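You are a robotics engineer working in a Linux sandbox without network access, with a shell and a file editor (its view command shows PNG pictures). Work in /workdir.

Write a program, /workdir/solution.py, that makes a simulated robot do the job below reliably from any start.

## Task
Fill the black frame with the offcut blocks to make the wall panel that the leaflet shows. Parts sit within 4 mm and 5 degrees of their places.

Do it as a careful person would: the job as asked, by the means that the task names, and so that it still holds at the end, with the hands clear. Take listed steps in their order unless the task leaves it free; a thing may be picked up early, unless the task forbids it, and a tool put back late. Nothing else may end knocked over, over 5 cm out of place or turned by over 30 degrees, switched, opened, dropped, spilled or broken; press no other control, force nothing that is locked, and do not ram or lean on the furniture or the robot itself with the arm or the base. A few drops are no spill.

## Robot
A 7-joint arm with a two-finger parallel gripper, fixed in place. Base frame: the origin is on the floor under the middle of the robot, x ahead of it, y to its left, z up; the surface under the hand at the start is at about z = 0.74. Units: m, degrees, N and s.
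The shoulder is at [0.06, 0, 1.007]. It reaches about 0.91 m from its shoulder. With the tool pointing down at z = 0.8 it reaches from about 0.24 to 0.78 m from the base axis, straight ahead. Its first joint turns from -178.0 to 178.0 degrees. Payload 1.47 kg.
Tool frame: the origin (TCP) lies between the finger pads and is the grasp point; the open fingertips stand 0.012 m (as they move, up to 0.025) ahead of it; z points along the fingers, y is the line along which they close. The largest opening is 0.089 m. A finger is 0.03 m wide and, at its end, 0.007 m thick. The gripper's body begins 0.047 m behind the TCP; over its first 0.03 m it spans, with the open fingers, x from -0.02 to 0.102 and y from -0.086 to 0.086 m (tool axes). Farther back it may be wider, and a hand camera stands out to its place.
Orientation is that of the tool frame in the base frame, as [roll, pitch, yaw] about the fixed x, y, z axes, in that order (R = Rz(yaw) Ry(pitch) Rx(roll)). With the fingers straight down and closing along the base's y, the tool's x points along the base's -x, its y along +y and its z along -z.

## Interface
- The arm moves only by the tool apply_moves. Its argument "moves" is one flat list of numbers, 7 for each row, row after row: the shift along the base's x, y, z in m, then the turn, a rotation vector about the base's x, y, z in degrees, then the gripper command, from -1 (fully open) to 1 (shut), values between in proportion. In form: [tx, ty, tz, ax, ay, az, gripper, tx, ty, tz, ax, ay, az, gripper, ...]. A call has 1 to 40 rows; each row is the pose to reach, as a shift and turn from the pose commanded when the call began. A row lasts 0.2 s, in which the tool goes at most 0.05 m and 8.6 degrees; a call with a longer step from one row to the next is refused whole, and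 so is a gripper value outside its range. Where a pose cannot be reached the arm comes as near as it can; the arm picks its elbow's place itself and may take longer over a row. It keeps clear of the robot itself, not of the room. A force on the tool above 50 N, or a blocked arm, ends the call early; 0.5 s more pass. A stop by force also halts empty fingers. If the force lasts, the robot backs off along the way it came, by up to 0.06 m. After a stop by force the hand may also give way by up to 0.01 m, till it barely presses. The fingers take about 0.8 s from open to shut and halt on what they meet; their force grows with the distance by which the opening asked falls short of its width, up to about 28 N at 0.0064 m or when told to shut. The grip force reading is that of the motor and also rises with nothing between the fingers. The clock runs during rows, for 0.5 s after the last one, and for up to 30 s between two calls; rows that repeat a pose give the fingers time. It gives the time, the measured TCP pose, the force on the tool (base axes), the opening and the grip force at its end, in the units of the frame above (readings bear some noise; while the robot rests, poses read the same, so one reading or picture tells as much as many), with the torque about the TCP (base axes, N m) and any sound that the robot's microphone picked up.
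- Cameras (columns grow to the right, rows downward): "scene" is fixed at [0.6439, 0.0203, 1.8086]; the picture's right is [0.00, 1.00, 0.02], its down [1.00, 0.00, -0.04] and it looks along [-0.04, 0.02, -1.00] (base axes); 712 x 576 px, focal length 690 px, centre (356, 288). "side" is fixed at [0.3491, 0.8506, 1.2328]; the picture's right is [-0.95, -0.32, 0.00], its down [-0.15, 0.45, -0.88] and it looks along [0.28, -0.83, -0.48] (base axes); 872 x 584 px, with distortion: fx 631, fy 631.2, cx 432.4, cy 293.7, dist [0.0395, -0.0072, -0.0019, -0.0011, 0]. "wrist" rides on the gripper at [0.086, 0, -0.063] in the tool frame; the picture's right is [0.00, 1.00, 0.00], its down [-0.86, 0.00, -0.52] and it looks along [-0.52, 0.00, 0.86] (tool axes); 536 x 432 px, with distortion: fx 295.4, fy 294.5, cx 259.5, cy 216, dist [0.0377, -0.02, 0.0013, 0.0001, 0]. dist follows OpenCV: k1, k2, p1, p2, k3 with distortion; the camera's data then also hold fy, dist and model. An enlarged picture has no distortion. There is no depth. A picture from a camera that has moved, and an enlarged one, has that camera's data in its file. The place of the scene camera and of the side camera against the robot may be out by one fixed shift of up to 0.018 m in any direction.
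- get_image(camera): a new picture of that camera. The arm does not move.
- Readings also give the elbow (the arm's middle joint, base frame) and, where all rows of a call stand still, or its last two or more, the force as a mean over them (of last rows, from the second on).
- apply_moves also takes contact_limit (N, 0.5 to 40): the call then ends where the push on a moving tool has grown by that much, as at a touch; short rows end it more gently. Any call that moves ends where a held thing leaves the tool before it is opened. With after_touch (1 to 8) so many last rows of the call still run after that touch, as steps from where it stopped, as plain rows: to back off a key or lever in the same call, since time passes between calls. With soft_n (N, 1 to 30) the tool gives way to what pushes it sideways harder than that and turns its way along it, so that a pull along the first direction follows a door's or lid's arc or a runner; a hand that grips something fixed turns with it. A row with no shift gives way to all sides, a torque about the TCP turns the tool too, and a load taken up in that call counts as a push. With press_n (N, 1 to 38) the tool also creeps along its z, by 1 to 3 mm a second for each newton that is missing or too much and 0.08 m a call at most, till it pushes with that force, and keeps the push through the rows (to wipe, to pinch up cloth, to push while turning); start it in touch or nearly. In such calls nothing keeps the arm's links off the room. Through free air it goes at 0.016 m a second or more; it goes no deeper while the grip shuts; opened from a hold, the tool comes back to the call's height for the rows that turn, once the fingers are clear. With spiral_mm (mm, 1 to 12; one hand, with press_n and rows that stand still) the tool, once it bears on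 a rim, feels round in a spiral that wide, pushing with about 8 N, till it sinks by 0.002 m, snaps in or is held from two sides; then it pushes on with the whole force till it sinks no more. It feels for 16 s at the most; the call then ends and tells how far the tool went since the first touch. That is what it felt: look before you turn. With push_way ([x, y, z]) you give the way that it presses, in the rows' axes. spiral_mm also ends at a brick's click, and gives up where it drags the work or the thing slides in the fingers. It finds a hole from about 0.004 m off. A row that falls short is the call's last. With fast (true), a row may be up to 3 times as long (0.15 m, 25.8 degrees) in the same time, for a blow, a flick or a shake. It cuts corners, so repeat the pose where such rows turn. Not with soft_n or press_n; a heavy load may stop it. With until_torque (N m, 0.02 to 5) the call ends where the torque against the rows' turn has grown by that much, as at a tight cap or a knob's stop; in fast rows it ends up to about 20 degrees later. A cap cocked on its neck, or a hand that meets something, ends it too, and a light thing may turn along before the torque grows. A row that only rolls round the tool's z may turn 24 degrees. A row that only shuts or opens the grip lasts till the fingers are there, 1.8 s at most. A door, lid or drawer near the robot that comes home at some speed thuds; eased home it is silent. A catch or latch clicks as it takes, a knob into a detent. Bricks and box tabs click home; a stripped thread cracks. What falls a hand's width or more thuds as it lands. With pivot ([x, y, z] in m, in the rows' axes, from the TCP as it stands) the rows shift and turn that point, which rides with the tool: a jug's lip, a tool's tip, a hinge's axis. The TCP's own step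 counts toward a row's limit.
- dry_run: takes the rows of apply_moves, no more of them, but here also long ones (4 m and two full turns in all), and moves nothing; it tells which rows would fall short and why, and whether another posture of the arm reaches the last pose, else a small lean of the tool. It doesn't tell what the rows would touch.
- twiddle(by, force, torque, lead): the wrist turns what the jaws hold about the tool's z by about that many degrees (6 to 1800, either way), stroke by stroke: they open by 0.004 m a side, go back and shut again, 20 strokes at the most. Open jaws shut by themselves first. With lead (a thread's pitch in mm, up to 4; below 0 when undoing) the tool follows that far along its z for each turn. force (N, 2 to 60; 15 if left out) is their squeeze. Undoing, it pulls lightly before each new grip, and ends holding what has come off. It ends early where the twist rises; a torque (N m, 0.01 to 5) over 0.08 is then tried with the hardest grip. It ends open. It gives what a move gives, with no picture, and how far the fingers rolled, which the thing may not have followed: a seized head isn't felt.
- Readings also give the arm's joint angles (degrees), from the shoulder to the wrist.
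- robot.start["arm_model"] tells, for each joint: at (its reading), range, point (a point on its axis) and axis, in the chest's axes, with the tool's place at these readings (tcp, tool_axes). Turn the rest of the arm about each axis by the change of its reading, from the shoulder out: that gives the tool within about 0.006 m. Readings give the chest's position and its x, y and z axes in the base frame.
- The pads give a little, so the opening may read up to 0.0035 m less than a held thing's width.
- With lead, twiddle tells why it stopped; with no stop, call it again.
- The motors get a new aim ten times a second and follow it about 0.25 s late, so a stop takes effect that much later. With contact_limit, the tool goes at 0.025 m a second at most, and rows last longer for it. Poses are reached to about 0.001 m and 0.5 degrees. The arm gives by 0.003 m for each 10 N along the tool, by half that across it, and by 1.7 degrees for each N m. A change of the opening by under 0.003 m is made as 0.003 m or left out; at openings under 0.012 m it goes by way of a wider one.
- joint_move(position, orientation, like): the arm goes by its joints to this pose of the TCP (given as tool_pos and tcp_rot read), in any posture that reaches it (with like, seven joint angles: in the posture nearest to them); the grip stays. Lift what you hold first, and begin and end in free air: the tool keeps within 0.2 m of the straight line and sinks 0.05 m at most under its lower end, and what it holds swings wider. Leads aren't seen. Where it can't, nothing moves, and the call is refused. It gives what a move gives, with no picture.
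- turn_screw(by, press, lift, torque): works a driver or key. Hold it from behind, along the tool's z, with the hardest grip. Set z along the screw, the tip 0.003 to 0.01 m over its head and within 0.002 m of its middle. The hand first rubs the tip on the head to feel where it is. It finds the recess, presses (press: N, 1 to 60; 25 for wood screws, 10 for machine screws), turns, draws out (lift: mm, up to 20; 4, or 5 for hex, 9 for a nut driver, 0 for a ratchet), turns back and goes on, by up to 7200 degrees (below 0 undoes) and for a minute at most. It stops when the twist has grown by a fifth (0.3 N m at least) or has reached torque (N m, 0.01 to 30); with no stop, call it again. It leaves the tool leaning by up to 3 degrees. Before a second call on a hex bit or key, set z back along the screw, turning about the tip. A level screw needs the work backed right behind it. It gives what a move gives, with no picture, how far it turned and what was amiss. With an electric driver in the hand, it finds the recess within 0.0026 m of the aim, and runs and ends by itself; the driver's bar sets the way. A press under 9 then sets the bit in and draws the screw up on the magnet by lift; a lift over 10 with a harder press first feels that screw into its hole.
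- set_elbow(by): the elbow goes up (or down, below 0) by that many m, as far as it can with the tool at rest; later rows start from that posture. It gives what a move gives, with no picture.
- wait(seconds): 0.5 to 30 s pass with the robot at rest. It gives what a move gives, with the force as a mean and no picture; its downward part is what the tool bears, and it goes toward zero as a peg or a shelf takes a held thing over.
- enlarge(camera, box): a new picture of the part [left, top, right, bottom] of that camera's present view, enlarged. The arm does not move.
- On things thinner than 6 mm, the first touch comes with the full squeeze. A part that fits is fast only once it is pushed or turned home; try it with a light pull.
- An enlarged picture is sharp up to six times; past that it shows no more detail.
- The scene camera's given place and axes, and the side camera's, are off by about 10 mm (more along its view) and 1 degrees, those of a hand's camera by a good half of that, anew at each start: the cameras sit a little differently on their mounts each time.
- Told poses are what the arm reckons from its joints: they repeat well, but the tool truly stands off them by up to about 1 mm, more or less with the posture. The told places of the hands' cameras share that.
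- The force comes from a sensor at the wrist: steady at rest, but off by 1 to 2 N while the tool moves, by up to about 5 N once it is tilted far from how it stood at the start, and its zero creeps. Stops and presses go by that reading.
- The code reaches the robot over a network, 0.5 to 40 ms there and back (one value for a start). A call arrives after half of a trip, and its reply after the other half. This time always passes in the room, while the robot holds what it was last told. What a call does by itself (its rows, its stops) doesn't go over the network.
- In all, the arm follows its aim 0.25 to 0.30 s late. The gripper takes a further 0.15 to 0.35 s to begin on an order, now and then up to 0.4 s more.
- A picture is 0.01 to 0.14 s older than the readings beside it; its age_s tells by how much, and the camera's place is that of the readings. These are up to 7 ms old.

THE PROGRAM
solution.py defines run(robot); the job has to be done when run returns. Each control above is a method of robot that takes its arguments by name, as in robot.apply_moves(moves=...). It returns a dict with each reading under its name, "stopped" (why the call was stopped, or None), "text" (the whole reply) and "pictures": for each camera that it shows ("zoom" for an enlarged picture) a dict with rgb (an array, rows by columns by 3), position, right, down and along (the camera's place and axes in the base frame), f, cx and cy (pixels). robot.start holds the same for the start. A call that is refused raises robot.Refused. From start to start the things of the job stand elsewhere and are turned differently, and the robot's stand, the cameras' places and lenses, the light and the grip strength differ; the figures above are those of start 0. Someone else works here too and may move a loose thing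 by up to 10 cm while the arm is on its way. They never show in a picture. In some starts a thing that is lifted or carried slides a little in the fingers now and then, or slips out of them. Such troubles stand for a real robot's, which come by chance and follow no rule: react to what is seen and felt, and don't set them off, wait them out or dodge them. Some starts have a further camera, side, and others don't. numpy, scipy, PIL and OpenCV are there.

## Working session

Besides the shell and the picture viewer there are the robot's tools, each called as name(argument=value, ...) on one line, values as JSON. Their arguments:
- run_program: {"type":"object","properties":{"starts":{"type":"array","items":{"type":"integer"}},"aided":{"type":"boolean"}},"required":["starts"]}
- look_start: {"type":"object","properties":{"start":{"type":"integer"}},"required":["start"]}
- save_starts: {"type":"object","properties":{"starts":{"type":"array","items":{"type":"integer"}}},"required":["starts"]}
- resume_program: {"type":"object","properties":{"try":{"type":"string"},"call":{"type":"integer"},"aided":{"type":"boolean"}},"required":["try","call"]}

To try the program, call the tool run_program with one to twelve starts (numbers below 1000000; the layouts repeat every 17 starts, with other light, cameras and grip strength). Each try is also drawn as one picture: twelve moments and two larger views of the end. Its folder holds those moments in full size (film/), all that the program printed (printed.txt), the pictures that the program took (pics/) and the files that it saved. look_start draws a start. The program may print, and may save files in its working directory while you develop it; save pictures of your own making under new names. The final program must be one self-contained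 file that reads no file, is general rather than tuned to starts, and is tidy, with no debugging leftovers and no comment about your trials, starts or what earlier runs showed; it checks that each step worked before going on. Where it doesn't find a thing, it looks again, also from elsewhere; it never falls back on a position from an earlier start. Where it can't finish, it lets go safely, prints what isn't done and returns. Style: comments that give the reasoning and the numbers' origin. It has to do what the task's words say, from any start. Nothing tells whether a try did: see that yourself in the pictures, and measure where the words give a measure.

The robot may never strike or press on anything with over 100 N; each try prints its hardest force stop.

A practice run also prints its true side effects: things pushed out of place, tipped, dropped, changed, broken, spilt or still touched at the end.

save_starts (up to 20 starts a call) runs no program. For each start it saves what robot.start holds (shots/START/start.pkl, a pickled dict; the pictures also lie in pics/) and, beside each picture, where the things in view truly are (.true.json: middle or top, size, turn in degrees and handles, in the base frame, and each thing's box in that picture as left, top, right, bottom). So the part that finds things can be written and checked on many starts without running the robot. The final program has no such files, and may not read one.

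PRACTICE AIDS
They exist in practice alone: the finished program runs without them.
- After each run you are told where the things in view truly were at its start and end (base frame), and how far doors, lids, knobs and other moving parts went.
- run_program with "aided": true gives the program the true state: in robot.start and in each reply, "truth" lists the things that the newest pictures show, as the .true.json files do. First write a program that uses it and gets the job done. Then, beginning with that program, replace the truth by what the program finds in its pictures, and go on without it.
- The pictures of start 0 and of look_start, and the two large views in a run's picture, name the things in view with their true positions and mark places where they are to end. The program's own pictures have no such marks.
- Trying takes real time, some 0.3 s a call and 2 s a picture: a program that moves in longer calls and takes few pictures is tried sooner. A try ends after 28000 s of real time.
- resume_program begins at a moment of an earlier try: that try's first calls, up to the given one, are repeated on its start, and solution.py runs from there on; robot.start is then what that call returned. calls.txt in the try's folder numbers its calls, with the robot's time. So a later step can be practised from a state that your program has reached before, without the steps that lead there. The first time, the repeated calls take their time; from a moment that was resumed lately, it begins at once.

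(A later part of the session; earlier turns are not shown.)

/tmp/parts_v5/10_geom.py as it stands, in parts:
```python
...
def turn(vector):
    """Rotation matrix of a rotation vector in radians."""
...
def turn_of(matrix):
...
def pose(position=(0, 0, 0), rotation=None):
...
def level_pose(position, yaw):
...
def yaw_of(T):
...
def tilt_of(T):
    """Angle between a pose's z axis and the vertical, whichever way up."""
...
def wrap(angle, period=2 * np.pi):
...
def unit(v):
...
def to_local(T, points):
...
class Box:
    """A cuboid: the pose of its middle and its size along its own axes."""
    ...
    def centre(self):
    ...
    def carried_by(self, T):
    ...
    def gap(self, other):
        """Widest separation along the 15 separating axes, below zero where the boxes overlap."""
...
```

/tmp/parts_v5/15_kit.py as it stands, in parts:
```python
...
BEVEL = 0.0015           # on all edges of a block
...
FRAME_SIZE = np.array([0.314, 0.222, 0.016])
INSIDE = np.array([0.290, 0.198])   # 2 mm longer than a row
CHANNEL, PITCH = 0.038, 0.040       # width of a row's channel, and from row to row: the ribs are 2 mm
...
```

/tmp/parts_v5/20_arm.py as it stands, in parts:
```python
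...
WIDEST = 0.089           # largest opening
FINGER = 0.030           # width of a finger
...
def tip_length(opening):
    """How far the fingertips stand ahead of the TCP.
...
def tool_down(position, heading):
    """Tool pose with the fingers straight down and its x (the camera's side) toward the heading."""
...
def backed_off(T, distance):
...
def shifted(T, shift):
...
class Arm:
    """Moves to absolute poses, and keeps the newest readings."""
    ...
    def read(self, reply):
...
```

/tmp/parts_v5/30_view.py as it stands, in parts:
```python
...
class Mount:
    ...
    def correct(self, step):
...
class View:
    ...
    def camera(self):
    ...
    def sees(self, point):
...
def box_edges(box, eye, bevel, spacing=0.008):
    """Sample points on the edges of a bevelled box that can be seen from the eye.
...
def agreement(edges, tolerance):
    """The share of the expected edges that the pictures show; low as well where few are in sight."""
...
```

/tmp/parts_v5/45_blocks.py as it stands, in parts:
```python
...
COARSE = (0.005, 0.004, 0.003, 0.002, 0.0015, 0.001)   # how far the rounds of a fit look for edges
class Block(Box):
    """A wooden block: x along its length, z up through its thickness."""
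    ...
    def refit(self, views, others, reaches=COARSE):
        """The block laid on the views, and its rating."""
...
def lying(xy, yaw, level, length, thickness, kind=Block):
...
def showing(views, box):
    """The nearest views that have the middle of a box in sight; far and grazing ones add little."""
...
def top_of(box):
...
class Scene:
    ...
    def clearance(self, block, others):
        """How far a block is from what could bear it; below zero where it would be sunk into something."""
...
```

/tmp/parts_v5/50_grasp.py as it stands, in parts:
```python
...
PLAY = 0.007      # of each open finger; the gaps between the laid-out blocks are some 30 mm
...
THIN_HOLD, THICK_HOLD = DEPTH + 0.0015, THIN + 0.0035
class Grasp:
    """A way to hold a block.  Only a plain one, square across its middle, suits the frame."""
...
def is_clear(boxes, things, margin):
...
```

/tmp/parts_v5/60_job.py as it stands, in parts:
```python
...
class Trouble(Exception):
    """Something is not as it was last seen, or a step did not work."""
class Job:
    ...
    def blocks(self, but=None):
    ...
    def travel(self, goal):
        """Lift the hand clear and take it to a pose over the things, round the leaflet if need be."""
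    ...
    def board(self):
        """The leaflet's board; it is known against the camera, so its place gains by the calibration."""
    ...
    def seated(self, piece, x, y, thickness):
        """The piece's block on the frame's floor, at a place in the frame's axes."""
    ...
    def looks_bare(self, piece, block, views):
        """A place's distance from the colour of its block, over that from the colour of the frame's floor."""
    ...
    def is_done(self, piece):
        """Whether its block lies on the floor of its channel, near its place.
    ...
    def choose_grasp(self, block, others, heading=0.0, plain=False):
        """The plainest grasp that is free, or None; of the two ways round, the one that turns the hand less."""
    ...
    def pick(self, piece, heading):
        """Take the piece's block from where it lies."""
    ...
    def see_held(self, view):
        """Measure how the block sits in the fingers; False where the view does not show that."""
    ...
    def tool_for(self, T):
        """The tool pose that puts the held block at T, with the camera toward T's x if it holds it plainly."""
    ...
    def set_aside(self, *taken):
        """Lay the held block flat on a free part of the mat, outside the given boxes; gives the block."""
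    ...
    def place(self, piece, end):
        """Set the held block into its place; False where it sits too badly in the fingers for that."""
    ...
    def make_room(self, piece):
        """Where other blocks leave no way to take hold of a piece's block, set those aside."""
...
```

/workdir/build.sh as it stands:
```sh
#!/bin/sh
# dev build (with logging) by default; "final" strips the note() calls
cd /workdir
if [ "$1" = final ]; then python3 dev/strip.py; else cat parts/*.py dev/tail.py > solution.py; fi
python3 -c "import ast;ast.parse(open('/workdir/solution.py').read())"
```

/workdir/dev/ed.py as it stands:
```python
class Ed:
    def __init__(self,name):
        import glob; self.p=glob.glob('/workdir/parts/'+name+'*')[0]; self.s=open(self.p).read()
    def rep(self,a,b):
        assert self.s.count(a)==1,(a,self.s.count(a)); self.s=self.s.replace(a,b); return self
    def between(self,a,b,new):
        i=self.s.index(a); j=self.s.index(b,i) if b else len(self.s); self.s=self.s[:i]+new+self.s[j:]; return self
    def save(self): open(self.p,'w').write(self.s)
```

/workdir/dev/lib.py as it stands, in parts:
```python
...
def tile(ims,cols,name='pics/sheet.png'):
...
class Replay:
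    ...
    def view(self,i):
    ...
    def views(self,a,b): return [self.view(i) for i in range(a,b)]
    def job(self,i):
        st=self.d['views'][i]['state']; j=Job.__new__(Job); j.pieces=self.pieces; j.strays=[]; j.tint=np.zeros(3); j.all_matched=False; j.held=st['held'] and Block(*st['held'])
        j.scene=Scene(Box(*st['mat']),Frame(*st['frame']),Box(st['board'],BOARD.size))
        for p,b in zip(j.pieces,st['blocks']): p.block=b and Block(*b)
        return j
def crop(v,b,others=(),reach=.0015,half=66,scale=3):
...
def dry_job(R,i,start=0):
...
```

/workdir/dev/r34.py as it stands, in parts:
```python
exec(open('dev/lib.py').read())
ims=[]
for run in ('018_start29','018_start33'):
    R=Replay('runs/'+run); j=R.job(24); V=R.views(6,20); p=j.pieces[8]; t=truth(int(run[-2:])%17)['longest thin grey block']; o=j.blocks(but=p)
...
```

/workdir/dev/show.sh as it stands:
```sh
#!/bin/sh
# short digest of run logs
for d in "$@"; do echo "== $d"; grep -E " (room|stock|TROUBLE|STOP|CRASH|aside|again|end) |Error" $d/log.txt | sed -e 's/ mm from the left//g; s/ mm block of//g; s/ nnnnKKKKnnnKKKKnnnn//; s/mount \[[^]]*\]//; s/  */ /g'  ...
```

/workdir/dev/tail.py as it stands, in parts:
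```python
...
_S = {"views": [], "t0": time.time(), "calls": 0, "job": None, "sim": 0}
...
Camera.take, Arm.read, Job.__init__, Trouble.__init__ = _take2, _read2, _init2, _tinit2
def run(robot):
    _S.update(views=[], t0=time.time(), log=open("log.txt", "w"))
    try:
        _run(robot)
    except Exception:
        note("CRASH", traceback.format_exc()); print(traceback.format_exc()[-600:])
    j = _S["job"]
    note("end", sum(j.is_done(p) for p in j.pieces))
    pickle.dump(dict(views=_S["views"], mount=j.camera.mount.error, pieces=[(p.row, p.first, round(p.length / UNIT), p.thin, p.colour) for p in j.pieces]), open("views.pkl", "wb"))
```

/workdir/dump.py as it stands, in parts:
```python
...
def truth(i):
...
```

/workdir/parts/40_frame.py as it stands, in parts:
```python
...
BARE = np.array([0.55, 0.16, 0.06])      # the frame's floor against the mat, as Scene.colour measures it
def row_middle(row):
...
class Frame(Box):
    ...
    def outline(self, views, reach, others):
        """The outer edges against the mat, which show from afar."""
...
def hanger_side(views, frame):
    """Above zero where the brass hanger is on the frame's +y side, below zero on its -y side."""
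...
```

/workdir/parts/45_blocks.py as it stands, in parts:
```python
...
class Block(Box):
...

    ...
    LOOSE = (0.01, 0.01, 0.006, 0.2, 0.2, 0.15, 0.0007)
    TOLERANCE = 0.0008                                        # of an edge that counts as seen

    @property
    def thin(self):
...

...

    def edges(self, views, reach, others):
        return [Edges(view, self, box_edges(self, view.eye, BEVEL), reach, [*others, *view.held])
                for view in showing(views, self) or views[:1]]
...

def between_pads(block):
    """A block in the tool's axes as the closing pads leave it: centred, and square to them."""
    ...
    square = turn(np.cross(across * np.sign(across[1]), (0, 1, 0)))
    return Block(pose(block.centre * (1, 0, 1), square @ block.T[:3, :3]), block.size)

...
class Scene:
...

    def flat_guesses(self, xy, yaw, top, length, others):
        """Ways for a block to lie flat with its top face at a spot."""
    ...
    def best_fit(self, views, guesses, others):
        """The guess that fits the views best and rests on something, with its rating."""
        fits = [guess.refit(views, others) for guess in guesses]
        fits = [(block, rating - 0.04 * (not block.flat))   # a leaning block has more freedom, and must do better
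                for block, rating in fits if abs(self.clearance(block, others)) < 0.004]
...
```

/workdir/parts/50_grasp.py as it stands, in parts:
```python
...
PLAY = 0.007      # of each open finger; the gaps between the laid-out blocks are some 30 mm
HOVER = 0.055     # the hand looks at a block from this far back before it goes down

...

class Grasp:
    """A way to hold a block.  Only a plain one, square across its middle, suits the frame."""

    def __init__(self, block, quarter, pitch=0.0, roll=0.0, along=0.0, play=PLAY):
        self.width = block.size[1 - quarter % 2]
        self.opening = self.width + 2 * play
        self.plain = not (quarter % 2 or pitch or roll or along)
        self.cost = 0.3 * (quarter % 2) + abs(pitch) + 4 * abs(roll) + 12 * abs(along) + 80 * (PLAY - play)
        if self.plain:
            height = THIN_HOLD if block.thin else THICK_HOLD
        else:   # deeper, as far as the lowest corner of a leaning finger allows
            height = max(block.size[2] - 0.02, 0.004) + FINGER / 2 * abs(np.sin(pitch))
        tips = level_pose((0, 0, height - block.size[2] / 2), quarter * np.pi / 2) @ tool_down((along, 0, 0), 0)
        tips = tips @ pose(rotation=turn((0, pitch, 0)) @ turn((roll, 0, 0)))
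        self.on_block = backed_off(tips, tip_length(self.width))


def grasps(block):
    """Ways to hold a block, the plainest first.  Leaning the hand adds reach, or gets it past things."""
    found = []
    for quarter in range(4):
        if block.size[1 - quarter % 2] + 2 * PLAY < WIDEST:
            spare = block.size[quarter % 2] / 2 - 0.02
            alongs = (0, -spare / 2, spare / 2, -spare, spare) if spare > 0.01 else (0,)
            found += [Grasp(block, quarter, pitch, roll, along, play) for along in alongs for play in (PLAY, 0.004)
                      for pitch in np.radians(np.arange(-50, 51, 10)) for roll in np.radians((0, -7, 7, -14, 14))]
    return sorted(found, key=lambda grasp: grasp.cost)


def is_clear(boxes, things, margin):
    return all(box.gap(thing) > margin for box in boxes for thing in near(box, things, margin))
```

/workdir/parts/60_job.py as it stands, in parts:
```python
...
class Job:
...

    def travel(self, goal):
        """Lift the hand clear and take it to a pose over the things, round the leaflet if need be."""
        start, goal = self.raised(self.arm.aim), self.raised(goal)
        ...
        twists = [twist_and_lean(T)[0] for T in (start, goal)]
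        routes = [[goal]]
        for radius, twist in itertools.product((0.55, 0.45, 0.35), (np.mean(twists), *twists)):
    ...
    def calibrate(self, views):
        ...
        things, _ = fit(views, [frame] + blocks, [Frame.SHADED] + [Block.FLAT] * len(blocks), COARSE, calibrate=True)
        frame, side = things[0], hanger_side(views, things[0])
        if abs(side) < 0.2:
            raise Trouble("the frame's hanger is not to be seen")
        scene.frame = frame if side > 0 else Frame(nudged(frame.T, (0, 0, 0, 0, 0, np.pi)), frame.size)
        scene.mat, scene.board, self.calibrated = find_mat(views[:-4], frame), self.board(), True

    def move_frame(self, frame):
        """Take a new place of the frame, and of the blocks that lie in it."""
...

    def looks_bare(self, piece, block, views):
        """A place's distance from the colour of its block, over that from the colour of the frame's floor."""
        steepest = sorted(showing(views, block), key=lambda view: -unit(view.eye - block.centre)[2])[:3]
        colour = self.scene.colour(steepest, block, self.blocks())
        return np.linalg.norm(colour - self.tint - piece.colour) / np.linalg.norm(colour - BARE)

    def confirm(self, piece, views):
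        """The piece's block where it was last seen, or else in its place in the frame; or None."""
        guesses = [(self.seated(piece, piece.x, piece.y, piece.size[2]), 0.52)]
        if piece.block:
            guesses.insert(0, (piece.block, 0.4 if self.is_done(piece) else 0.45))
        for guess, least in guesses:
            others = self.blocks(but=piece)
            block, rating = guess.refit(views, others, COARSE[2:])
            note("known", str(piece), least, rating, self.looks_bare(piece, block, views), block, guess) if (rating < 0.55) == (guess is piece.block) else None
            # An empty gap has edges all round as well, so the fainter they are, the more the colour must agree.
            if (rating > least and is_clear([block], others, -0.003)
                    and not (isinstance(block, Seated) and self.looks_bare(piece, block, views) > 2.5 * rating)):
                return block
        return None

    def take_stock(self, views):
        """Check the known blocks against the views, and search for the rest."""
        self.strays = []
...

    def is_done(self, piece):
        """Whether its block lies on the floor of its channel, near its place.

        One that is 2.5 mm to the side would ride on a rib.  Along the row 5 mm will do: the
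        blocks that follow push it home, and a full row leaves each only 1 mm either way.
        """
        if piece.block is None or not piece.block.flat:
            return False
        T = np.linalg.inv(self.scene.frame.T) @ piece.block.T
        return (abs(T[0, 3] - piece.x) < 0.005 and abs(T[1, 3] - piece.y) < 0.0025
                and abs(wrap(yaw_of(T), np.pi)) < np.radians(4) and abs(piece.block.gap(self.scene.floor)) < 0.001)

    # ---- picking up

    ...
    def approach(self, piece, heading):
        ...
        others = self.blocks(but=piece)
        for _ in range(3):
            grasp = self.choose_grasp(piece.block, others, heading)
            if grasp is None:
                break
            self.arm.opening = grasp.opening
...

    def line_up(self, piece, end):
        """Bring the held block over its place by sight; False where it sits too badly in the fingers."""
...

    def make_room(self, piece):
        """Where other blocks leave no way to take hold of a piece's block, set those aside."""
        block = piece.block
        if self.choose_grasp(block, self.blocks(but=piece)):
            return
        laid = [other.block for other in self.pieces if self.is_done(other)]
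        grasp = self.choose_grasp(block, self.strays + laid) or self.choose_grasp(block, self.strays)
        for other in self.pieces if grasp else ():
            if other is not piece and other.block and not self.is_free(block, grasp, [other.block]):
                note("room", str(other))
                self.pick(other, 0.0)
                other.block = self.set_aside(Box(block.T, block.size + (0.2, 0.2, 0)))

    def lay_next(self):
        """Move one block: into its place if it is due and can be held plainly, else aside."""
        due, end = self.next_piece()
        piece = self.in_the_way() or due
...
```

View /workdir/pics/sheet.png

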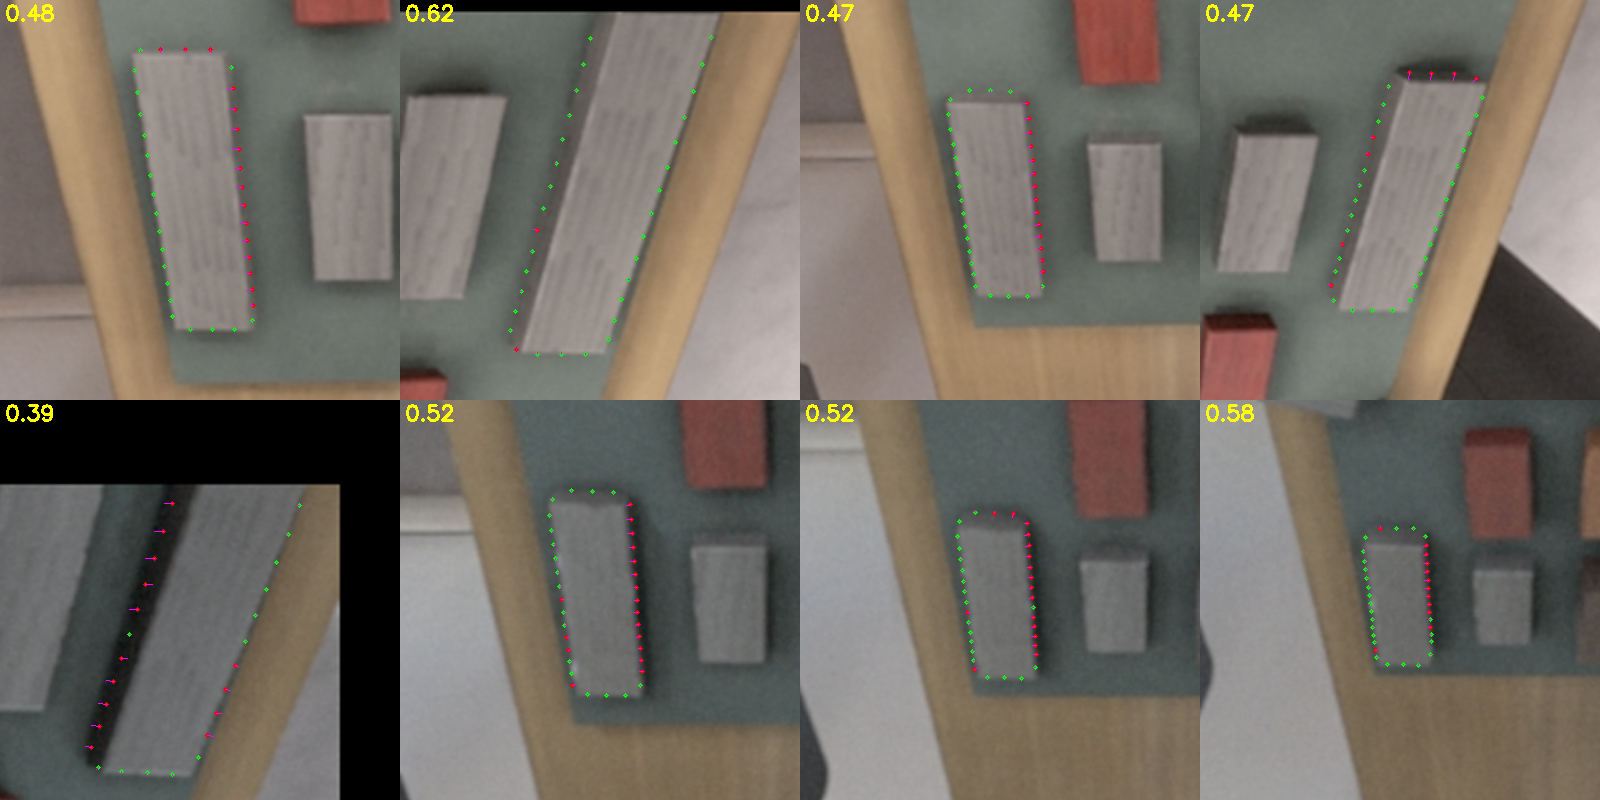

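```bash
cd /workdir && python3 - <<'EOF'
import sys; sys.path.insert(0,'dev')
from ed import Ed
e=Ed('45_blocks')
e.rep('''    TOLERANCE = 0.0008                                        # of an edge that counts as seen
''','''    TOLERANCE = 0.0008                                        # of an edge that counts as seen
    SPACING = 0.008                                           # of the samples along its edges
''')
e.rep('box_edges(self, view.eye, BEVEL), reach,','box_edges(self, view.eye, BEVEL, self.SPACING), reach,')
e.rep('''def between_pads(block):''','''class Held(Block):
    """A block in the fingers.  They hide most of its sides, so its ends are sampled more closely."""

    SPACING = 0.004


def between_pads(block):''')
e.rep('return Block(pose(block.centre * (1, 0, 1)','return Held(pose(block.centre * (1, 0, 1)')
e.rep('''    def flat_guesses(self,''','''    def in_channel(self, block):
        """Whether a block is over the floor of a channel; one that is 2.5 mm to the side would ride on a rib."""
        T = np.linalg.inv(self.frame.T) @ block.T
        return (abs(wrap(T[1, 3], PITCH)) < 0.0025 and abs(wrap(yaw_of(T), np.pi)) < np.radians(4)
                and np.all(np.abs(T[:2, 3]) + block.size[:2] / 2 < INSIDE / 2 + 0.004))

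    def settled(self, block, others):
        """A block that seems to lean, laid flat where its middle is borne and nothing could prop it up."""
        for thing in () if block.flat else (self.table, self.mat, self.floor):
            flat = lying(block.centre[:2], yaw_of(block.T), top_of(thing), *block.size[::2])
            borne = np.all(np.abs(to_local(thing.T, flat.centre)[:2]) < thing.size[:2] / 2 - 0.006)
            free = self.in_channel(flat) if flat.gap(self.frame) < 0 else True
            if borne and free and abs(flat.centre[2] - block.centre[2]) < 0.008 and self.clearance(flat, others) > -0.0015:
                return flat
        return block

    def flat_guesses(self,''')
e.rep('''        fits = [guess.refit(views, others) for guess in guesses]
''','''        fits = [self.settled(guess.refit(views, others)[0], others).refit(views, others, COARSE[3:]) for guess in guesses]
''')
e.save()

e=Ed('50_grasp')
e.between('class Grasp:','def is_clear','''class Grasp:
    """A way to hold a block.  Only a plain one, square across its middle, suits the frame."""

    def __init__(self, block, quarter, pitch=0.0, roll=0.0, along=0.0, play=PLAY, depth=DEEP):
        self.width = block.size[1 - quarter % 2]
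        self.opening = self.width + 2 * play
        self.plain = not (quarter % 2 or pitch or roll or along or depth < DEEP)
        overhangs = abs(along) > block.size[quarter % 2] / 2 - FINGER / 2
        self.cost = (0.3 * (quarter % 2) + abs(pitch) + 4 * abs(roll) + 12 * abs(along) + 80 * (PLAY - play)
                     + 100 * (DEEP - depth) + 1.5 * overhangs)
        if self.plain:
            height = THIN_HOLD if block.thin else THICK_HOLD
        else:   # the depth is that of the lowest corner of a leaning finger
            height = max(block.size[2] - depth, 0.004) + FINGER / 2 * abs(np.sin(pitch))
        tips = level_pose((0, 0, height - block.size[2] / 2), quarter * np.pi / 2) @ tool_down((along, 0, 0), 0)
        tips = tips @ pose(rotation=turn((0, pitch, 0)) @ turn((roll, 0, 0)))
        self.on_block = backed_off(tips, tip_length(self.width))


def grasps(block):
    """Ways to hold a block.  Leaning the hand adds reach, or gets it past things.

    A block that has fallen into the frame may offer only the strip above the rim, or 12 mm of one end.
    """
    leans = [(pitch, roll, DEEP) for pitch in range(-50, 51, 10) for roll in (0, -7, 7, -14, 14)]
    leans += itertools.product((0, -10, 10), (0, -7, 7), (0.008, 0.006))
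    found = []
    for quarter in range(4):
        if block.size[1 - quarter % 2] + 2 * PLAY < WIDEST:
            half = block.size[quarter % 2] / 2
            alongs = [half + 0.003] + ([half - 0.02, half / 2 - 0.01] if half > 0.03 else [])
            found += [Grasp(block, quarter, *np.radians((pitch, roll)), along, play, depth)
                      for along in [0, *alongs, *np.negative(alongs)] for play in (PLAY, 0.004) for pitch, roll, depth in leans]
    return found


''')
e.rep('''HOVER = 0.055 ''','''DEEP = 0.020      # how far down a block's sides the pads reach where there is room
HOVER = 0.055 ''')
e.save()

e=Ed('60_job')
e.rep('''    def travel(self, goal):
        """Lift the hand clear and take it to a pose over the things, round the leaflet if need be."""''','''    def travel(self, goal, via=()):
        """Lift the hand clear and take it to a pose over the things, round the leaflet if need be."""''')
e.rep('routes = [[goal]]','routes = [[*map(self.raised, via), goal], [goal]]')
e.rep('''        frame, side = things[0], hanger_side(views, things[0])
        if abs(side) < 0.2:
            raise Trouble("the frame's hanger is not to be seen")
''','''        frame, side = things[0], hanger_side(views, things[0])
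        note("calibrated", side, agreement(frame.outline(views, 0.002, []), 0.001))
        if abs(side) < 0.4 or agreement(frame.outline(views, 0.002, []), 0.001) < 0.45:
            self.camera.mount.correct(-self.camera.mount.error)
            self.pieces = []   # the next survey begins afresh
            raise Trouble("the views do not agree on the frame and its hanger")
''')
e.between('    def looks_bare(','    def take_stock','''    def looks_bare(self, piece, block, views):
        """Whether a place has the colour of the frame's floor rather than that of the piece's block."""
        steepest = sorted(showing(views, block), key=lambda view: -unit(view.eye - block.centre)[2])[:3]
        colour = self.scene.colour(steepest, block, self.blocks())
        # Grey wood in the shade of thick rows comes near the floor's colour, hence the factor.
        return np.linalg.norm(colour - self.tint - piece.colour) > 1.4 * np.linalg.norm(colour - BARE)

    def confirm(self, piece, views):
        """The piece's block where it was last seen, or else in its place in the frame; or None."""
        guesses = [(self.seated(piece, piece.x, piece.y, piece.size[2]), 0.52)]
        if piece.block:
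            guesses.insert(0, (piece.block, 0.4 if self.is_done(piece) else 0.45))
        for guess, least in guesses:
            others = self.blocks(but=piece)
            block, rating = guess.refit(views, others, COARSE[2:])
            note("known", str(piece), least, rating, self.looks_bare(piece, block, views), block, guess) if (rating < 0.55) == (guess is piece.block) else None
            # An empty gap has edges all round as well, which rate up to 0.55.
            empty = isinstance(block, Seated) and rating < 0.65 and self.looks_bare(piece, block, views)
            if rating > least and not empty and is_clear([block], others, -0.006):
                return block
        return None

''')
e.between('    def is_done(self','    # ---- picking up','''    def is_done(self, piece):
        """Whether its block lies on the floor of its channel, near its place.

        Along the row 5 mm will do: the blocks that follow push it home, and a full row leaves
        each only 1 mm either way.
        """
        block, scene = piece.block, self.scene
        return (block is not None and block.flat and scene.in_channel(block) and abs(block.gap(scene.floor)) < 0.001
                and math.dist(to_local(scene.frame.T, block.centre)[:2], (piece.x, piece.y)) < 0.0052)

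''')
e.rep('''        for _ in range(3):
            self.travel(self.tool_for(self.seat(piece, end)[0]))
''','''        for _ in range(3):
            seat = self.seat(piece, end)[0]
            self.travel(self.tool_for(seat), self.way_in(piece, seat))
''')
e.rep('''    def line_up(self, piece, end):''','''    def way_in(self, piece, seat):
        """From beyond the frame's ends, the held block comes in along its own row.

        One that slipped into another channel, beside a laid row, would be hard to get out again.
        """
        frame, half = self.scene.frame.T, FRAME_SIZE[0] / 2
        x = to_local(frame, self.held.carried_by(self.arm.T).centre)[0]
        return [self.tool_for(shifted(seat, frame[:3, 0] * (np.sign(x) * half - piece.x)))] if abs(x) > half else []

    def line_up(self, piece, end):''')
e.between('    def make_room(self','    def lay_next','''    def make_room(self, piece):
        """While other blocks leave no way to take hold of a piece's block, set the nearest that can go aside."""
        def can_go(other):
            return self.choose_grasp(other.block, self.blocks(but=other)) is not None

        block = piece.block
        while not can_go(piece) and self.choose_grasp(block, self.strays):
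            close = [other for other in self.pieces if other is not piece and other.block and other.block.gap(block) < 0.04]
            other = next(filter(can_go, sorted(close, key=lambda other: other.block.gap(block))), None)
            if other is None:
                return
            note("room", str(other))
            self.pick(other, 0.0)
            other.block = self.set_aside(Box(block.T, block.size + (0.2, 0.2, 0)))

''')
e.save()
s=open('dev/lib.py').read().replace("j.held=st['held'] and Block(*st['held'])","j.held=st['held'] and Held(*st['held'])"); open('dev/lib.py','w').write(s)
EOF
cat > dev/r35.py <<'EOF'
exec(open('dev/lib.py').read())
def note(t,*a):
    if t in ('in hand',): print('   ',t,'%.2f'%a[0],a[2].centre*1e3)
def desc(g): return g and (round(g.cost,2),round(g.opening,3),g.plain)
for run,i,k in (('018_start29',56,0),('018_start29',84,0),('018_start61',72,9),('018_start61',86,9),('018_start61',100,9)):
    R=Replay('runs/'+run); j=dry_job(R,i,int(run[-2:])); p=j.pieces[k]; t=time.time(); p.block=j.scene.settled(p.block,j.blocks(but=p))
    print(run,i,np.degrees(tilt_of(p.block.T)).round(1),desc(j.choose_grasp(p.block,j.blocks(but=p))),'%.1fs'%(time.time()-t))
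# long blocks in row 2 beside the full row 1
for k,xs in ((10,(-.096,-.08,-.05,0,.03,.06,.096)),(8,(-.084,-.05,0,.012,.04,.084))):
  for x in xs:
    j=dry_job(R,100,61); j.pieces[9].block=None; p=j.pieces[k]; p.block=Block(j.seated(p,x,row_middle(1),.017).T,p.size); seq=[]; t=time.time()
    j.pick=lambda o,h: seq.append((j.pieces.index(o),desc(j.choose_grasp(o.block,j.blocks(but=o))))); j.set_aside=lambda *a: None
    j.make_room(p); print(k,x,seq,desc(j.choose_grasp(p.block,j.blocks(but=p))),'%.0fs'%(time.time()-t),flush=True)
for a in '018_start29:31 018_start29:33 018_start32:31 018_start32:35 018_start33:43 016_start27:28 016_start27:30 018_start29:28'.split():
    run,i=a.split(':'); i=int(i); R=Replay('runs/'+run); j=dry_job(R,i,int(run[-2:])); j.off_centre=[]; j.grasp=Grasp(j.held,0); print(a,end=''); j.see_held(R.view(i))
EOF
python3 dev/r35.py > /tmp/a.txt 2>&1 & python3 dev/r19.py 018_start29 018_start33 018_start61 017_start44 016_start30 012_start21; wait; cat /tmp/a.txt
```

```text
     1 [ 0.68 -0.28] 0.72
     2 [ 0.35 -0.35] 0.55
     3 [0.43 0.4 ] 0.62
     4 [ 0.36 -0.33] 0.55
     5 [0.36 0.39] 0.16
     6 [0.38 0.39] 0.17
     7 [ 0.35 -0.37] 0.55
     8 [ 0.35 -0.31] 0.24
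     9 [ 0.67 -0.29] 0.00
     10 [0.46 0.14] 0.26
     11 [0.58 0.14] 0.24
     12 [0.37 0.38] 0.16
     13 [ 0.54 -0.18] 0.19
     14 [0.41 0.39] 0.22
     15 [0.58 0.16] 0.24
     16 [ 0.45 -0.17] 0.24
     17 [ 0.64 -0.02] 0.24
     18 [ 0.36 -0.27] 0.17
     19 [0.5  0.38] 0.15
     20 [ 0.55 -0.13] 0.29
018_start29 0 61s 19 [] low [0.55 0.62 0.71] []
     1 [ 0.48 -0.3 ] 0.69
     2 [ 0.48 -0.41] 0.67
     3 [ 0.55 -0.4 ] 0.69
     4 [ 0.42 -0.4 ] 0.69
     5 [ 0.35 -0.4 ] 0.55
     6 [ 0.33 -0.21] 0.70
     7 [ 0.42 -0.43] 0.37
     8 [ 0.35 -0.42] 0.55
     9 [ 0.49 -0.43] 0.21
     10 [ 0.48 -0.28] 0.41
     11 [ 0.48 -0.35] 0.34
     12 [ 0.42 -0.38] 0.26
     13 [ 0.36 -0.39] 0.55
     14 [ 0.56 -0.42] 0.21
     15 [ 0.56 -0.24] 0.30
     16 [0.28 0.05] 0.22
     17 [ 0.56 -0.44] 0.22
     18 [ 0.48 -0.26] 0.43
     19 [ 0.49 -0.45] 0.18
     20 [ 0.62 -0.45] 0.17
018_start33 0 90s 19 [] low [0.55 0.67 0.69] []
     1 [ 0.53 -0.14] 0.69
     2 [ 0.36 -0.17] 0.70
     3 [ 0.53 -0.12] 0.31
     4 [ 0.61 -0.08] 0.30
     5 [0.36 0.11] 0.68
018_start61 0 23s 19 [] low [0.69 0.72 0.74] ['longest thin grey d1.8 y0 t1/20', 'short thick grey d1.5 y0 t-0/21']
     1 [0.4  0.48] 0.70
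     2 [ 0.36 -0.17] 0.74
     3 [0.42 0.49] 0.21
     4 [0.37 0.12] 0.68
017_start44 0 21s 19 [] low [0.7  0.7  0.71] ['longest thin grey d2.0 y0 t0/20', 'short thick grey d1.3 y1 t-0/21']
     1 [0.36 0.1 ] 0.70
016_start30 0 11s 19 [] low [0.73 0.74 0.74] ['short thick grey d0.8 y-0 t0/19']
     1 [ 0.42 -0.39] 0.68
     2 [ 0.29 -0.14] 0.67
     3 [ 0.52 -0.38] 0.65
     4 [ 0.57 -0.27] 0.67
     5 [ 0.3  -0.35] 0.52
     6 [ 0.37 -0.35] 0.69
     7 [ 0.37 -0.38] 0.29
     8 [0.26 0.11] 0.72
     9 [ 0.43 -0.33] 0.28
     10 [ 0.54 -0.43] 0.23
     11 [ 0.36 -0.41] 0.23
     12 [ 0.43 -0.41] 0.31
     13 [ 0.53 -0.39] 0.33
     14 [ 0.4 -0.4] 0.23
     15 [ 0.34 -0.41] 0.25
     16 [ 0.45 -0.4 ] 0.23
     17 [ 0.3  -0.39] 0.27
     18 [ 0.3  -0.33] 0.52
     19 [ 0.51 -0.36] 0.31
     20 [ 0.49 -0.18] 0.29
012_start21 0 103s 19 [] low [0.52 0.66 0.67] ['short thick maple d1.4 y-0 t0/22']
018_start29 56 10.0 (np.float64(1.4), np.float64(0.05), False) 0.5s
018_start29 84 10.7 (np.float64(1.4), np.float64(0.05), False) 0.5s
018_start61 72 0.0 (np.float64(1.5), np.float64(0.086), False) 0.5s
018_start61 86 0.0 (np.float64(1.5), np.float64(0.086), False) 0.6s
018_start61 100 0.0 (np.float64(1.5), np.float64(0.086), False) 0.5s
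10 -0.096 [(1, (np.float64(0.0), np.float64(0.05), True)), (8, (np.float64(3.46), np.float64(0.05), False))] None 8s
10 -0.08 [(1, (np.float64(2.06), np.float64(0.05), False)), (0, (np.float64(3.31), np.float64(0.05), False)), (8, (np.float64(3.46), np.float64(0.05), False))] (np.float64(0.0), np.float64(0.05), True) 7s
10 -0.05 [(2, (np.float64(0.0), np.float64(0.05), True)), (1, (np.float64(4.12), np.float64(0.062), False))] (np.float64(3.31), np.float64(0.05), False) 5s
10 0 [(0, (np.float64(0.0), np.float64(0.05), True)), (1, (np.float64(3.89), np.float64(0.05), False)), (8, (np.float64(0.0), np.float64(0.05), True))] (np.float64(1.54), np.float64(0.05), False) 11s
10 0.03 [(1, (np.float64(2.06), np.float64(0.05), False)), (3, (np.float64(0.0), np.float64(0.05), True))] (np.float64(4.18), np.float64(0.05), False) 8s
10 0.06 [(3, (np.float64(2.16), np.float64(0.05), False))] (np.float64(1.54), np.float64(0.05), False) 5s
10 0.096 [(2, (np.float64(1.3), np.float64(0.05), False))] (np.float64(3.31), np.float64(0.05), False) 3s
8 -0.084 [(2, (np.float64(0.0), np.float64(0.05), True)), (1, (np.float64(3.02), np.float64(0.05), False))] (np.float64(2.54), np.float64(0.05), False) 7s
8 -0.05 [(2, (np.float64(0.0), np.float64(0.05), True))] (np.float64(4.32), np.float64(0.05), False) 3s
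8 0 [(0, (np.float64(0.0), np.float64(0.05), True)), (1, (np.float64(4.12), np.float64(0.062), False))] (np.float64(1.44), np.float64(0.05), False) 8s
8 0.012 [(0, (np.float64(0.0), np.float64(0.05), True)), (1, (np.float64(3.89), np.float64(0.05), False))] (np.float64(1.68), np.float64(0.05), False) 8s
8 0.04 [(1, (np.float64(2.06), np.float64(0.05), False))] (np.float64(3.46), np.float64(0.05), False) 5s
8 0.084 [(1, (np.float64(0.0), np.float64(0.05), True)), (2, (np.float64(3.17), np.float64(0.05), False))] (np.float64(1.68), np.float64(0.05), False) 9s
018_start29:31    in hand 0.72 [-0.74  -0.631 22.051]
018_start29:33    in hand 0.78 [-0.764 -0.536 22.185]
018_start32:31    in hand 0.57 [-0.255 -0.58  22.17 ]
018_start32:35    in hand 0.70 [ 0.217 -1.205 23.521]
018_start33:43    in hand 0.54 [-3.091  0.912 25.496]
016_start27:28    in hand 0.64 [-29.369   1.533  22.464]
016_start27:30    in hand 0.52 [-32.118   0.828  23.704]
018_start29:28    in hand 0.82 [ 0.635 -0.67  27.437]
```

```bash
cd /workdir && python3 - <<'EOF'
s=open('/workdir/dev/tail.py').read()
s=s.replace('''def run(robot):
    _S.update(views=[], t0=time.time(), log=open("log.txt", "w"))
''','''_follow = Arm.follow
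def _follow2(self, poses, **options):
    j, rng = _S["job"], _S.get("rng")
    if rng is None or j.held is None or options or len(poses) < 9 or len(poses) > 40 or self.width < 0.03 or _S["drops"] >= 7 or rng.random() > 0.3:
        return _follow(self, poses, **options)
    k = int(rng.integers(3, len(poses) - 1)); part = poses[:k + 3]; _S["drops"] += 1
    rows = [np.r_[T[:3, 3] - self.aim[:3, 3], np.degrees(turn_of(T[:3, :3] @ self.aim[:3, :3].T)), 1 - 2 * (self.opening + 0.02 * (i >= k - 2)) / WIDEST] for i, T in enumerate(part)]
    self.read(self.robot.apply_moves(moves=np.concatenate(rows).tolist())); self.aim = self.T.copy()
    _follow(self, [self.aim] * 3); self.stopped = "TEST DROP"
    return False
Arm.follow = _follow2
def run(robot):
    _S.update(views=[], t0=time.time(), log=open("log.txt", "w"), drops=0)
    _S["rng"] = np.random.default_rng(int(robot.start["pictures"]["wrist"]["rgb"].sum())) if "truth" in robot.start else None
''')
open('/workdir/dev/tail.py','w').write(s)
EOF
./build.sh; cp -r parts /tmp/parts_v6
```

```text
(no output)
```

run_program(starts=[34,29], aided=true)

```text
start 34: the program ran to its end; ended at 1820 s after 871 calls; force stops 0; side effects: none; picture: runs/019_start34/film.png
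truly, at the start (base frame, m): black panel frame middle [0.673, 0.03, 0.76], turned -90.0 degrees; long thin oak block middle [0.702, 0.268, 0.76], turned -90.0 degrees; short thin walnut block middle [0.627, 0.455, 0.761], turned 135.0 degrees; medium thin grey block middle [0.568, -0.302, 0.76], turned -91.0 degrees; medium thin red block middle [0.568, -0.196, 0.761], turned -89.0 degrees; short thick red block middle [0.702, -0.184, 0.767], turned -91.0 degrees; longest thick maple block middle [0.769, -0.22, 0.768], turned -91.0 degrees; medium thick walnut block middle [0.635, -0.302, 0.767], turned -91.0 degrees; short thick cherry block middle [0.827, 0.272, 0.762], turned -18.0 degrees; longest thin grey block middle [0.501, -0.302, 0.76], turned -92.0 degrees; medium thin cherry block middle [0.635, -0.196, 0.761], turned -91.0 degrees; long thin maple block middle [0.761, 0.391, 0.76], turned 82.0 degrees; long thick walnut block middle [0.702, -0.29, 0.768], turned -88.0 degrees; short thick maple block middle [0.51, 0.166, 0.767], turned -80.0 degrees; long thick red block middle [0.568, 0.35, 0.767], turned -89.0 degrees; short thick grey block middle [0.482, -0.121, 0.768], turned 70.0 degrees
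truly, at the end (base frame, m): black panel frame middle [0.673, 0.03, 0.76], turned -90.0 degrees; long thin oak block middle [0.74, 0.127, 0.769], turned -90.0 degrees; short thin walnut block middle [0.74, 0.055, 0.77], turned 90.0 degrees; medium thin grey block middle [0.741, -0.005, 0.769], turned -90.0 degrees; medium thin red block middle [0.74, -0.077, 0.77], turned -90.0 degrees; short thick red block middle [0.7, 0.151, 0.776], turned -90.0 degrees; longest thick maple block middle [0.7, 0.067, 0.777], turned -90.0 degrees; medium thick walnut block middle [0.7, -0.03, 0.776], turned -90.0 degrees; short thick cherry block middle [0.827, 0.272, 0.762], turned -18.0 degrees; longest thin grey block middle [0.661, 0.115, 0.769], turned -90.0 degrees; medium thin cherry block middle [0.66, 0.019, 0.77], turned -90.0 degrees; long thin maple block middle [0.66, -0.065, 0.769], turned 90.0 degrees; long thick walnut block middle [0.702, -0.29, 0.768], turned -88.0 degrees; short thick maple block middle [0.51, 0.166, 0.767], turned -80.0 degrees; long thick red block middle [0.568, 0.35, 0.767], turned -89.0 degrees; short thick grey block middle [0.482, -0.121, 0.768], turned 70.0 degrees
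Setback: the arm stopped on its way (TEST DROP).
Setback: the arm stopped on its way (TEST DROP).
Setback: the thin 96 mm block of row 3, 192 mm from the left is not to be seen.
Setback: the arm stopped on its way (TEST DROP).
Setback: the arm stopped on its way (TEST DROP).
Setback: the arm stopped on its way (TEST DROP).
Setback: the arm stopped on its way (TEST DROP).
Setback: the thick 48 mm block of row 2, 0 mm from the left is not to be seen.
Setback: the thick 48 mm block of row 2, 240 mm from the left is no longer where it was.
Setback: the thick 48 mm block of row 2, 240 mm from the left is not to be seen.
Setback: the thick 48 mm block of row 2, 240 mm from the left is not to be seen.
Setback: the thick 48 mm block of row 2, 240 mm from the left is not to be seen.
Setback: the thick 48 mm block of row 2, 240 mm from the left is no longer where it was.
Setback: the thick 48 mm block of row 2, 240 mm from the left is no longer where it was.
Setback: the thick 48 mm block of row 2, 240 mm from the left is no longer where it was.
Setback: the thick 48 mm block of row 2, 240 mm from the left is no longer where it was.
Not done: the thick 48 mm block of row 2, 240 mm from the left.
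Not done: the thick 96 mm block of row 4, 0 mm from the left.
Not done: the thick 48 mm block of row 4, 96 mm from the left.
Not done: the thick 96 mm block of row 4, 144 mm from the left.
Not done: the thick 48 mm block of row 4, 240 mm from the left.

start 29: the program ran to its end; ended at 1234 s after 647 calls; force stops 0; side effects: none; picture: runs/019_start29/film.png
truly, at the start (base frame, m): black panel frame middle [0.523, -0.02, 0.76], turned -90.0 degrees; long thin oak block middle [0.552, 0.218, 0.76], turned -90.0 degrees; short thin walnut block middle [0.623, 0.292, 0.761], turned -11.0 degrees; medium thin grey block middle [0.418, -0.352, 0.76], turned -91.0 degrees; medium thin red block middle [0.418, -0.246, 0.761], turned -89.0 degrees; short thick red block middle [0.678, -0.279, 0.755], turned -110.0 degrees; longest thick maple block middle [0.619, -0.27, 0.768], turned -91.0 degrees; medium thick walnut block middle [0.485, -0.352, 0.767], turned -91.0 degrees; short thick cherry block middle [0.696, 0.249, 0.756], turned 121.0 degrees; longest thin grey block middle [0.351, -0.352, 0.76], turned -92.0 degrees; medium thin cherry block middle [0.489, -0.263, 0.761], turned 82.0 degrees; long thin maple block middle [0.613, 0.356, 0.76], turned -180.0 degrees; long thick walnut block middle [0.552, -0.34, 0.768], turned -88.0 degrees; short thick maple block middle [0.327, 0.073, 0.767], turned -171.0 degrees; long thick red block middle [0.438, 0.336, 0.767], turned 176.0 degrees; short thick grey block middle [0.336, -0.188, 0.768], turned 48.0 degrees
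truly, at the end (base frame, m): black panel frame middle [0.523, -0.021, 0.76], turned -90.0 degrees; long thin oak block middle [0.59, 0.074, 0.769], turned -90.0 degrees; short thin walnut block middle [0.591, 0.002, 0.77], turned -90.0 degrees; medium thin grey block middle [0.591, -0.058, 0.769], turned -90.0 degrees; medium thin red block middle [0.591, -0.13, 0.77], turned -90.0 degrees; short thick red block middle [0.551, 0.098, 0.776], turned -90.0 degrees; longest thick maple block middle [0.551, 0.014, 0.777], turned -90.0 degrees; medium thick walnut block middle [0.55, -0.082, 0.776], turned -90.0 degrees; short thick cherry block middle [0.551, -0.142, 0.777], turned -90.0 degrees; longest thin grey block middle [0.511, 0.062, 0.769], turned -90.0 degrees; medium thin cherry block middle [0.511, -0.034, 0.77], turned 90.0 degrees; long thin maple block middle [0.511, -0.118, 0.769], turned 90.0 degrees; long thick walnut block middle [0.552, -0.34, 0.768], turned -88.0 degrees; short thick maple block middle [0.434, 0.013, 0.792], turned 112.0 degrees; long thick red block middle [0.47, -0.07, 0.776], turned 90.0 degrees; short thick grey block middle [0.471, -0.142, 0.777], turned 90.0 degrees
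Setback: the arm stopped on its way (TEST DROP).
Setback: the arm stopped on its way (TEST DROP).
Setback: the arm stopped on its way (TEST DROP).
Setback: the thick 48 mm block of row 4, 96 mm from the left is not to be seen.
Setback: the thick 48 mm block of row 4, 96 mm from the left is not to be seen.
Setback: the thick 48 mm block of row 4, 96 mm from the left is not to be seen.
Setback: the thick 48 mm block of row 4, 96 mm from the left is not to be seen.
Setback: the thick 48 mm block of row 4, 96 mm from the left is not to be seen.
Setback: the thick 48 mm block of row 4, 96 mm from the left is not to be seen.
Setback: the thick 48 mm block of row 4, 96 mm from the left is not to be seen.
Not done: the thick 96 mm block of row 4, 0 mm from the left.
Not done: the thick 48 mm block of row 4, 96 mm from the left.
```

```bash
cd /workdir; W=170 dev/show.sh runs/019_start34 runs/019_start29 | sed 's/stock frame \[[^]]*\] [^ ]* \[[^]]*\]//' | grep -v "TEST DROP" | cut -d' ' -f4-; grep -n " look " runs/019_start34/log.txt | tail -7 | cut -c1-130
```

```text
v23  missing [] strays [] leaning []
v29 aside 0.90 [625.68 434.44 761. ]
v31 again 
v48 aside -0.096 [700.68 314.44 760.42]
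v63  missing ['the thick 48 row 2, 240'] strays [] leaning []
v66 aside -0.41 [685.68 254.44 760.53]
v81  missing ['the thick 48 row 2, 240', 'the thin 96 row 3, 192'] strays [] leaning []
v81 TROUBLE the thin 96 row 3, 192 is not to be seen
v95  missing [] strays [] leaning []
v113  missing [] strays [] leaning []
v131  missing ['the thick 48 row 2, 240'] strays [] leaning []
v149  missing [] strays [] leaning [(48, 37)]
v169  missing [] strays [] leaning []
v184  missing ['the thick 48 row 2, 0', 'the thick 48 row 2, 240'] strays [] leaning []
v184 TROUBLE the thick 48 row 2, 0 is not to be seen
v198  missing [] strays [] leaning []
v204 aside 0.77 [ 730.68 -195.56 768. ]
v211 TROUBLE the thick 48 row 2, 240 is no longer where it was
v225  missing ['the thick 48 row 2, 240'] strays [] leaning []
v225 TROUBLE the thick 48 row 2, 240 is not to be seen
v239  missing ['the thick 48 row 2, 240'] strays [] leaning []
v239 TROUBLE the thick 48 row 2, 240 is not to be seen
v253  missing ['the thick 48 row 2, 240'] strays [] leaning []
v253 TROUBLE the thick 48 row 2, 240 is not to be seen
v267  missing [] strays [] leaning []
v268 TROUBLE the thick 48 row 2, 240 is no longer where it was
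v282  missing [] strays [] leaning []
v283 TROUBLE the thick 48 row 2, 240 is no longer where it was
v297  missing [] strays [] leaning []
v298 TROUBLE the thick 48 row 2, 240 is no longer where it was
v312  missing [] strays [] leaning []
v313 TROUBLE the thick 48 row 2, 240 is no longer where it was
v313 end 14

v23  missing [] strays [] leaning []
v47  missing [] strays [] leaning []
v77  missing [] strays [] leaning []
v86 aside 1.79 [355.32 296.14 761. ]
v103  missing [] strays [] leaning []
v136  missing ['the thick 48 row 4, 96'] strays [] leaning []
v136 TROUBLE the thick 48 row 4, 96 is not to be seen
v150  missing ['the thick 48 row 4, 96'] strays [] leaning []
v150 TROUBLE the thick 48 row 4, 96 is not to be seen
v164  missing ['the thick 48 row 4, 96'] strays [] leaning []
v164 TROUBLE the thick 48 row 4, 96 is not to be seen
v178  missing ['the thick 48 row 4, 96'] strays [] leaning []
v178 TROUBLE the thick 48 row 4, 96 is not to be seen
v192  missing ['the thick 48 row 4, 96'] strays [] leaning []
v192 TROUBLE the thick 48 row 4, 96 is not to be seen
v206  missing ['the thick 48 row 4, 96'] strays [] leaning []
v206 TROUBLE the thick 48 row 4, 96 is not to be seen
v220  missing ['the thick 48 row 4, 96'] strays [] leaning []
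v220 TROUBLE the thick 48 row 4, 96 is not to be seen
v220 end 17
464: 1284  1230 v205 look 0.67 d [-1.67 -0.41  0.  ] [0.   0.   0.02] t32.0
474: 1308  1255 v208 look 0.81 d [ 0.37 -0.11  0.  ] [0.   0.   0.25] t30.7
484: 1330  1280 v211 look 0.41 d [ 1.16  0.51 -0.11] [ 0.   -0.   -0.95] t31.7
602: 1619  1576 v268 look 0.41 d [ 1.2  -0.38 -0.15] [-0.   -0.   -2.86] t31.6
633: 1691  1656 v283 look 0.37 d [-3.24 -1.23  0.01] [-0.    0.   -0.12] t31.2
664: 1768  1736 v298 look 0.38 d [ 0.51  0.17 -0.21] [ 0.   -0.   -1.35] t31.5
695: 1841  1816 v313 look 0.42 d [ 1.68 -0.43 -0.03] [ 0.   -0.   -2.91] t31.8
```

```bash
cd /workdir && cat > dev/r36.py <<'EOF'
exec(open('dev/lib.py').read())
import json
print([ (n,t) for n,t in truth(0).items() if 'thick cherry' in n])
R=Replay('runs/019_start34'); ims=[]
j=R.job(268); b=j.pieces[7].block; print(b.centre,np.degrees(yaw_of(b.T)),j.scene.board.centre)
V=R.views(254,268)
S=sorted([v for v in V if v.sees(b.centre)],key=lambda v:math.dist(v.eye,b.centre))
ims=[crop(v,b,half=66) for v in [R.view(268)]+(S*2)[:7]]
R=Replay('runs/019_start29'); b=lying((.434,.013),np.radians(112),.7765,.048,.031); V=R.views(123,137); S=showing(V,b)
ims+=[crop(v,b,half=66) for v in (S*2)[:4]]
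tile(ims,4)
EOF
python3 dev/r36.py; grep -E "v136 spot" runs/019_start29/log.txt | cut -c18-60 | head -20; python3 dev/r19.py 019_start34:2,0 2>/dev/null | tail -1
```

```text
[('short thick cherry block', {'name': 'short thick cherry block', 'centre': [0.827, 0.272, 0.762], 'size': [0.048, 0.036, 0.032], 'yaw': -18.0, 'tilt': 17, 'foot_top_z': [0.74, 0.784], 'box': [486, 401, 521, 443]})]
[0.83  0.271 0.756] 165.00408404311892 [ 1.017 -0.003  0.813]
spot 1 [ 0.32 -0.01] 0.17
spot 2 [ 0.31 -0.02] 0.17
spot 3 [0.48 0.46] 0.12
spot 4 [0.49 0.47] 0.15
spot 5 [0.45 0.48] 0.13
spot 6 [ 0.29 -0.03] 0.16
spot 7 [0.4 0.4] 0.099
spot 8 [0.32 0.08] 0.19
spot 9 [ 0.36 -0.53] 0.12
spot 10 [0.31 0.21] 0.20
spot 11 [0.28 0.43] 0.17
spot 12 [0.32 0.3 ] 0.16
spot 13 [0.61 0.51] 0.23
spot 14 [0.28 0.34] 0.18
spot 15 [0.43 0.4 ] 0.13
spot 16 [ 0.64 -0.02] 0.16
spot 17 [0.68 0.51] 0.080
spot 18 [0.6 0.4] 0.15
spot 19 [0.58 0.47] 0.15
spot 20 [0.58 0.35] 0.071
```

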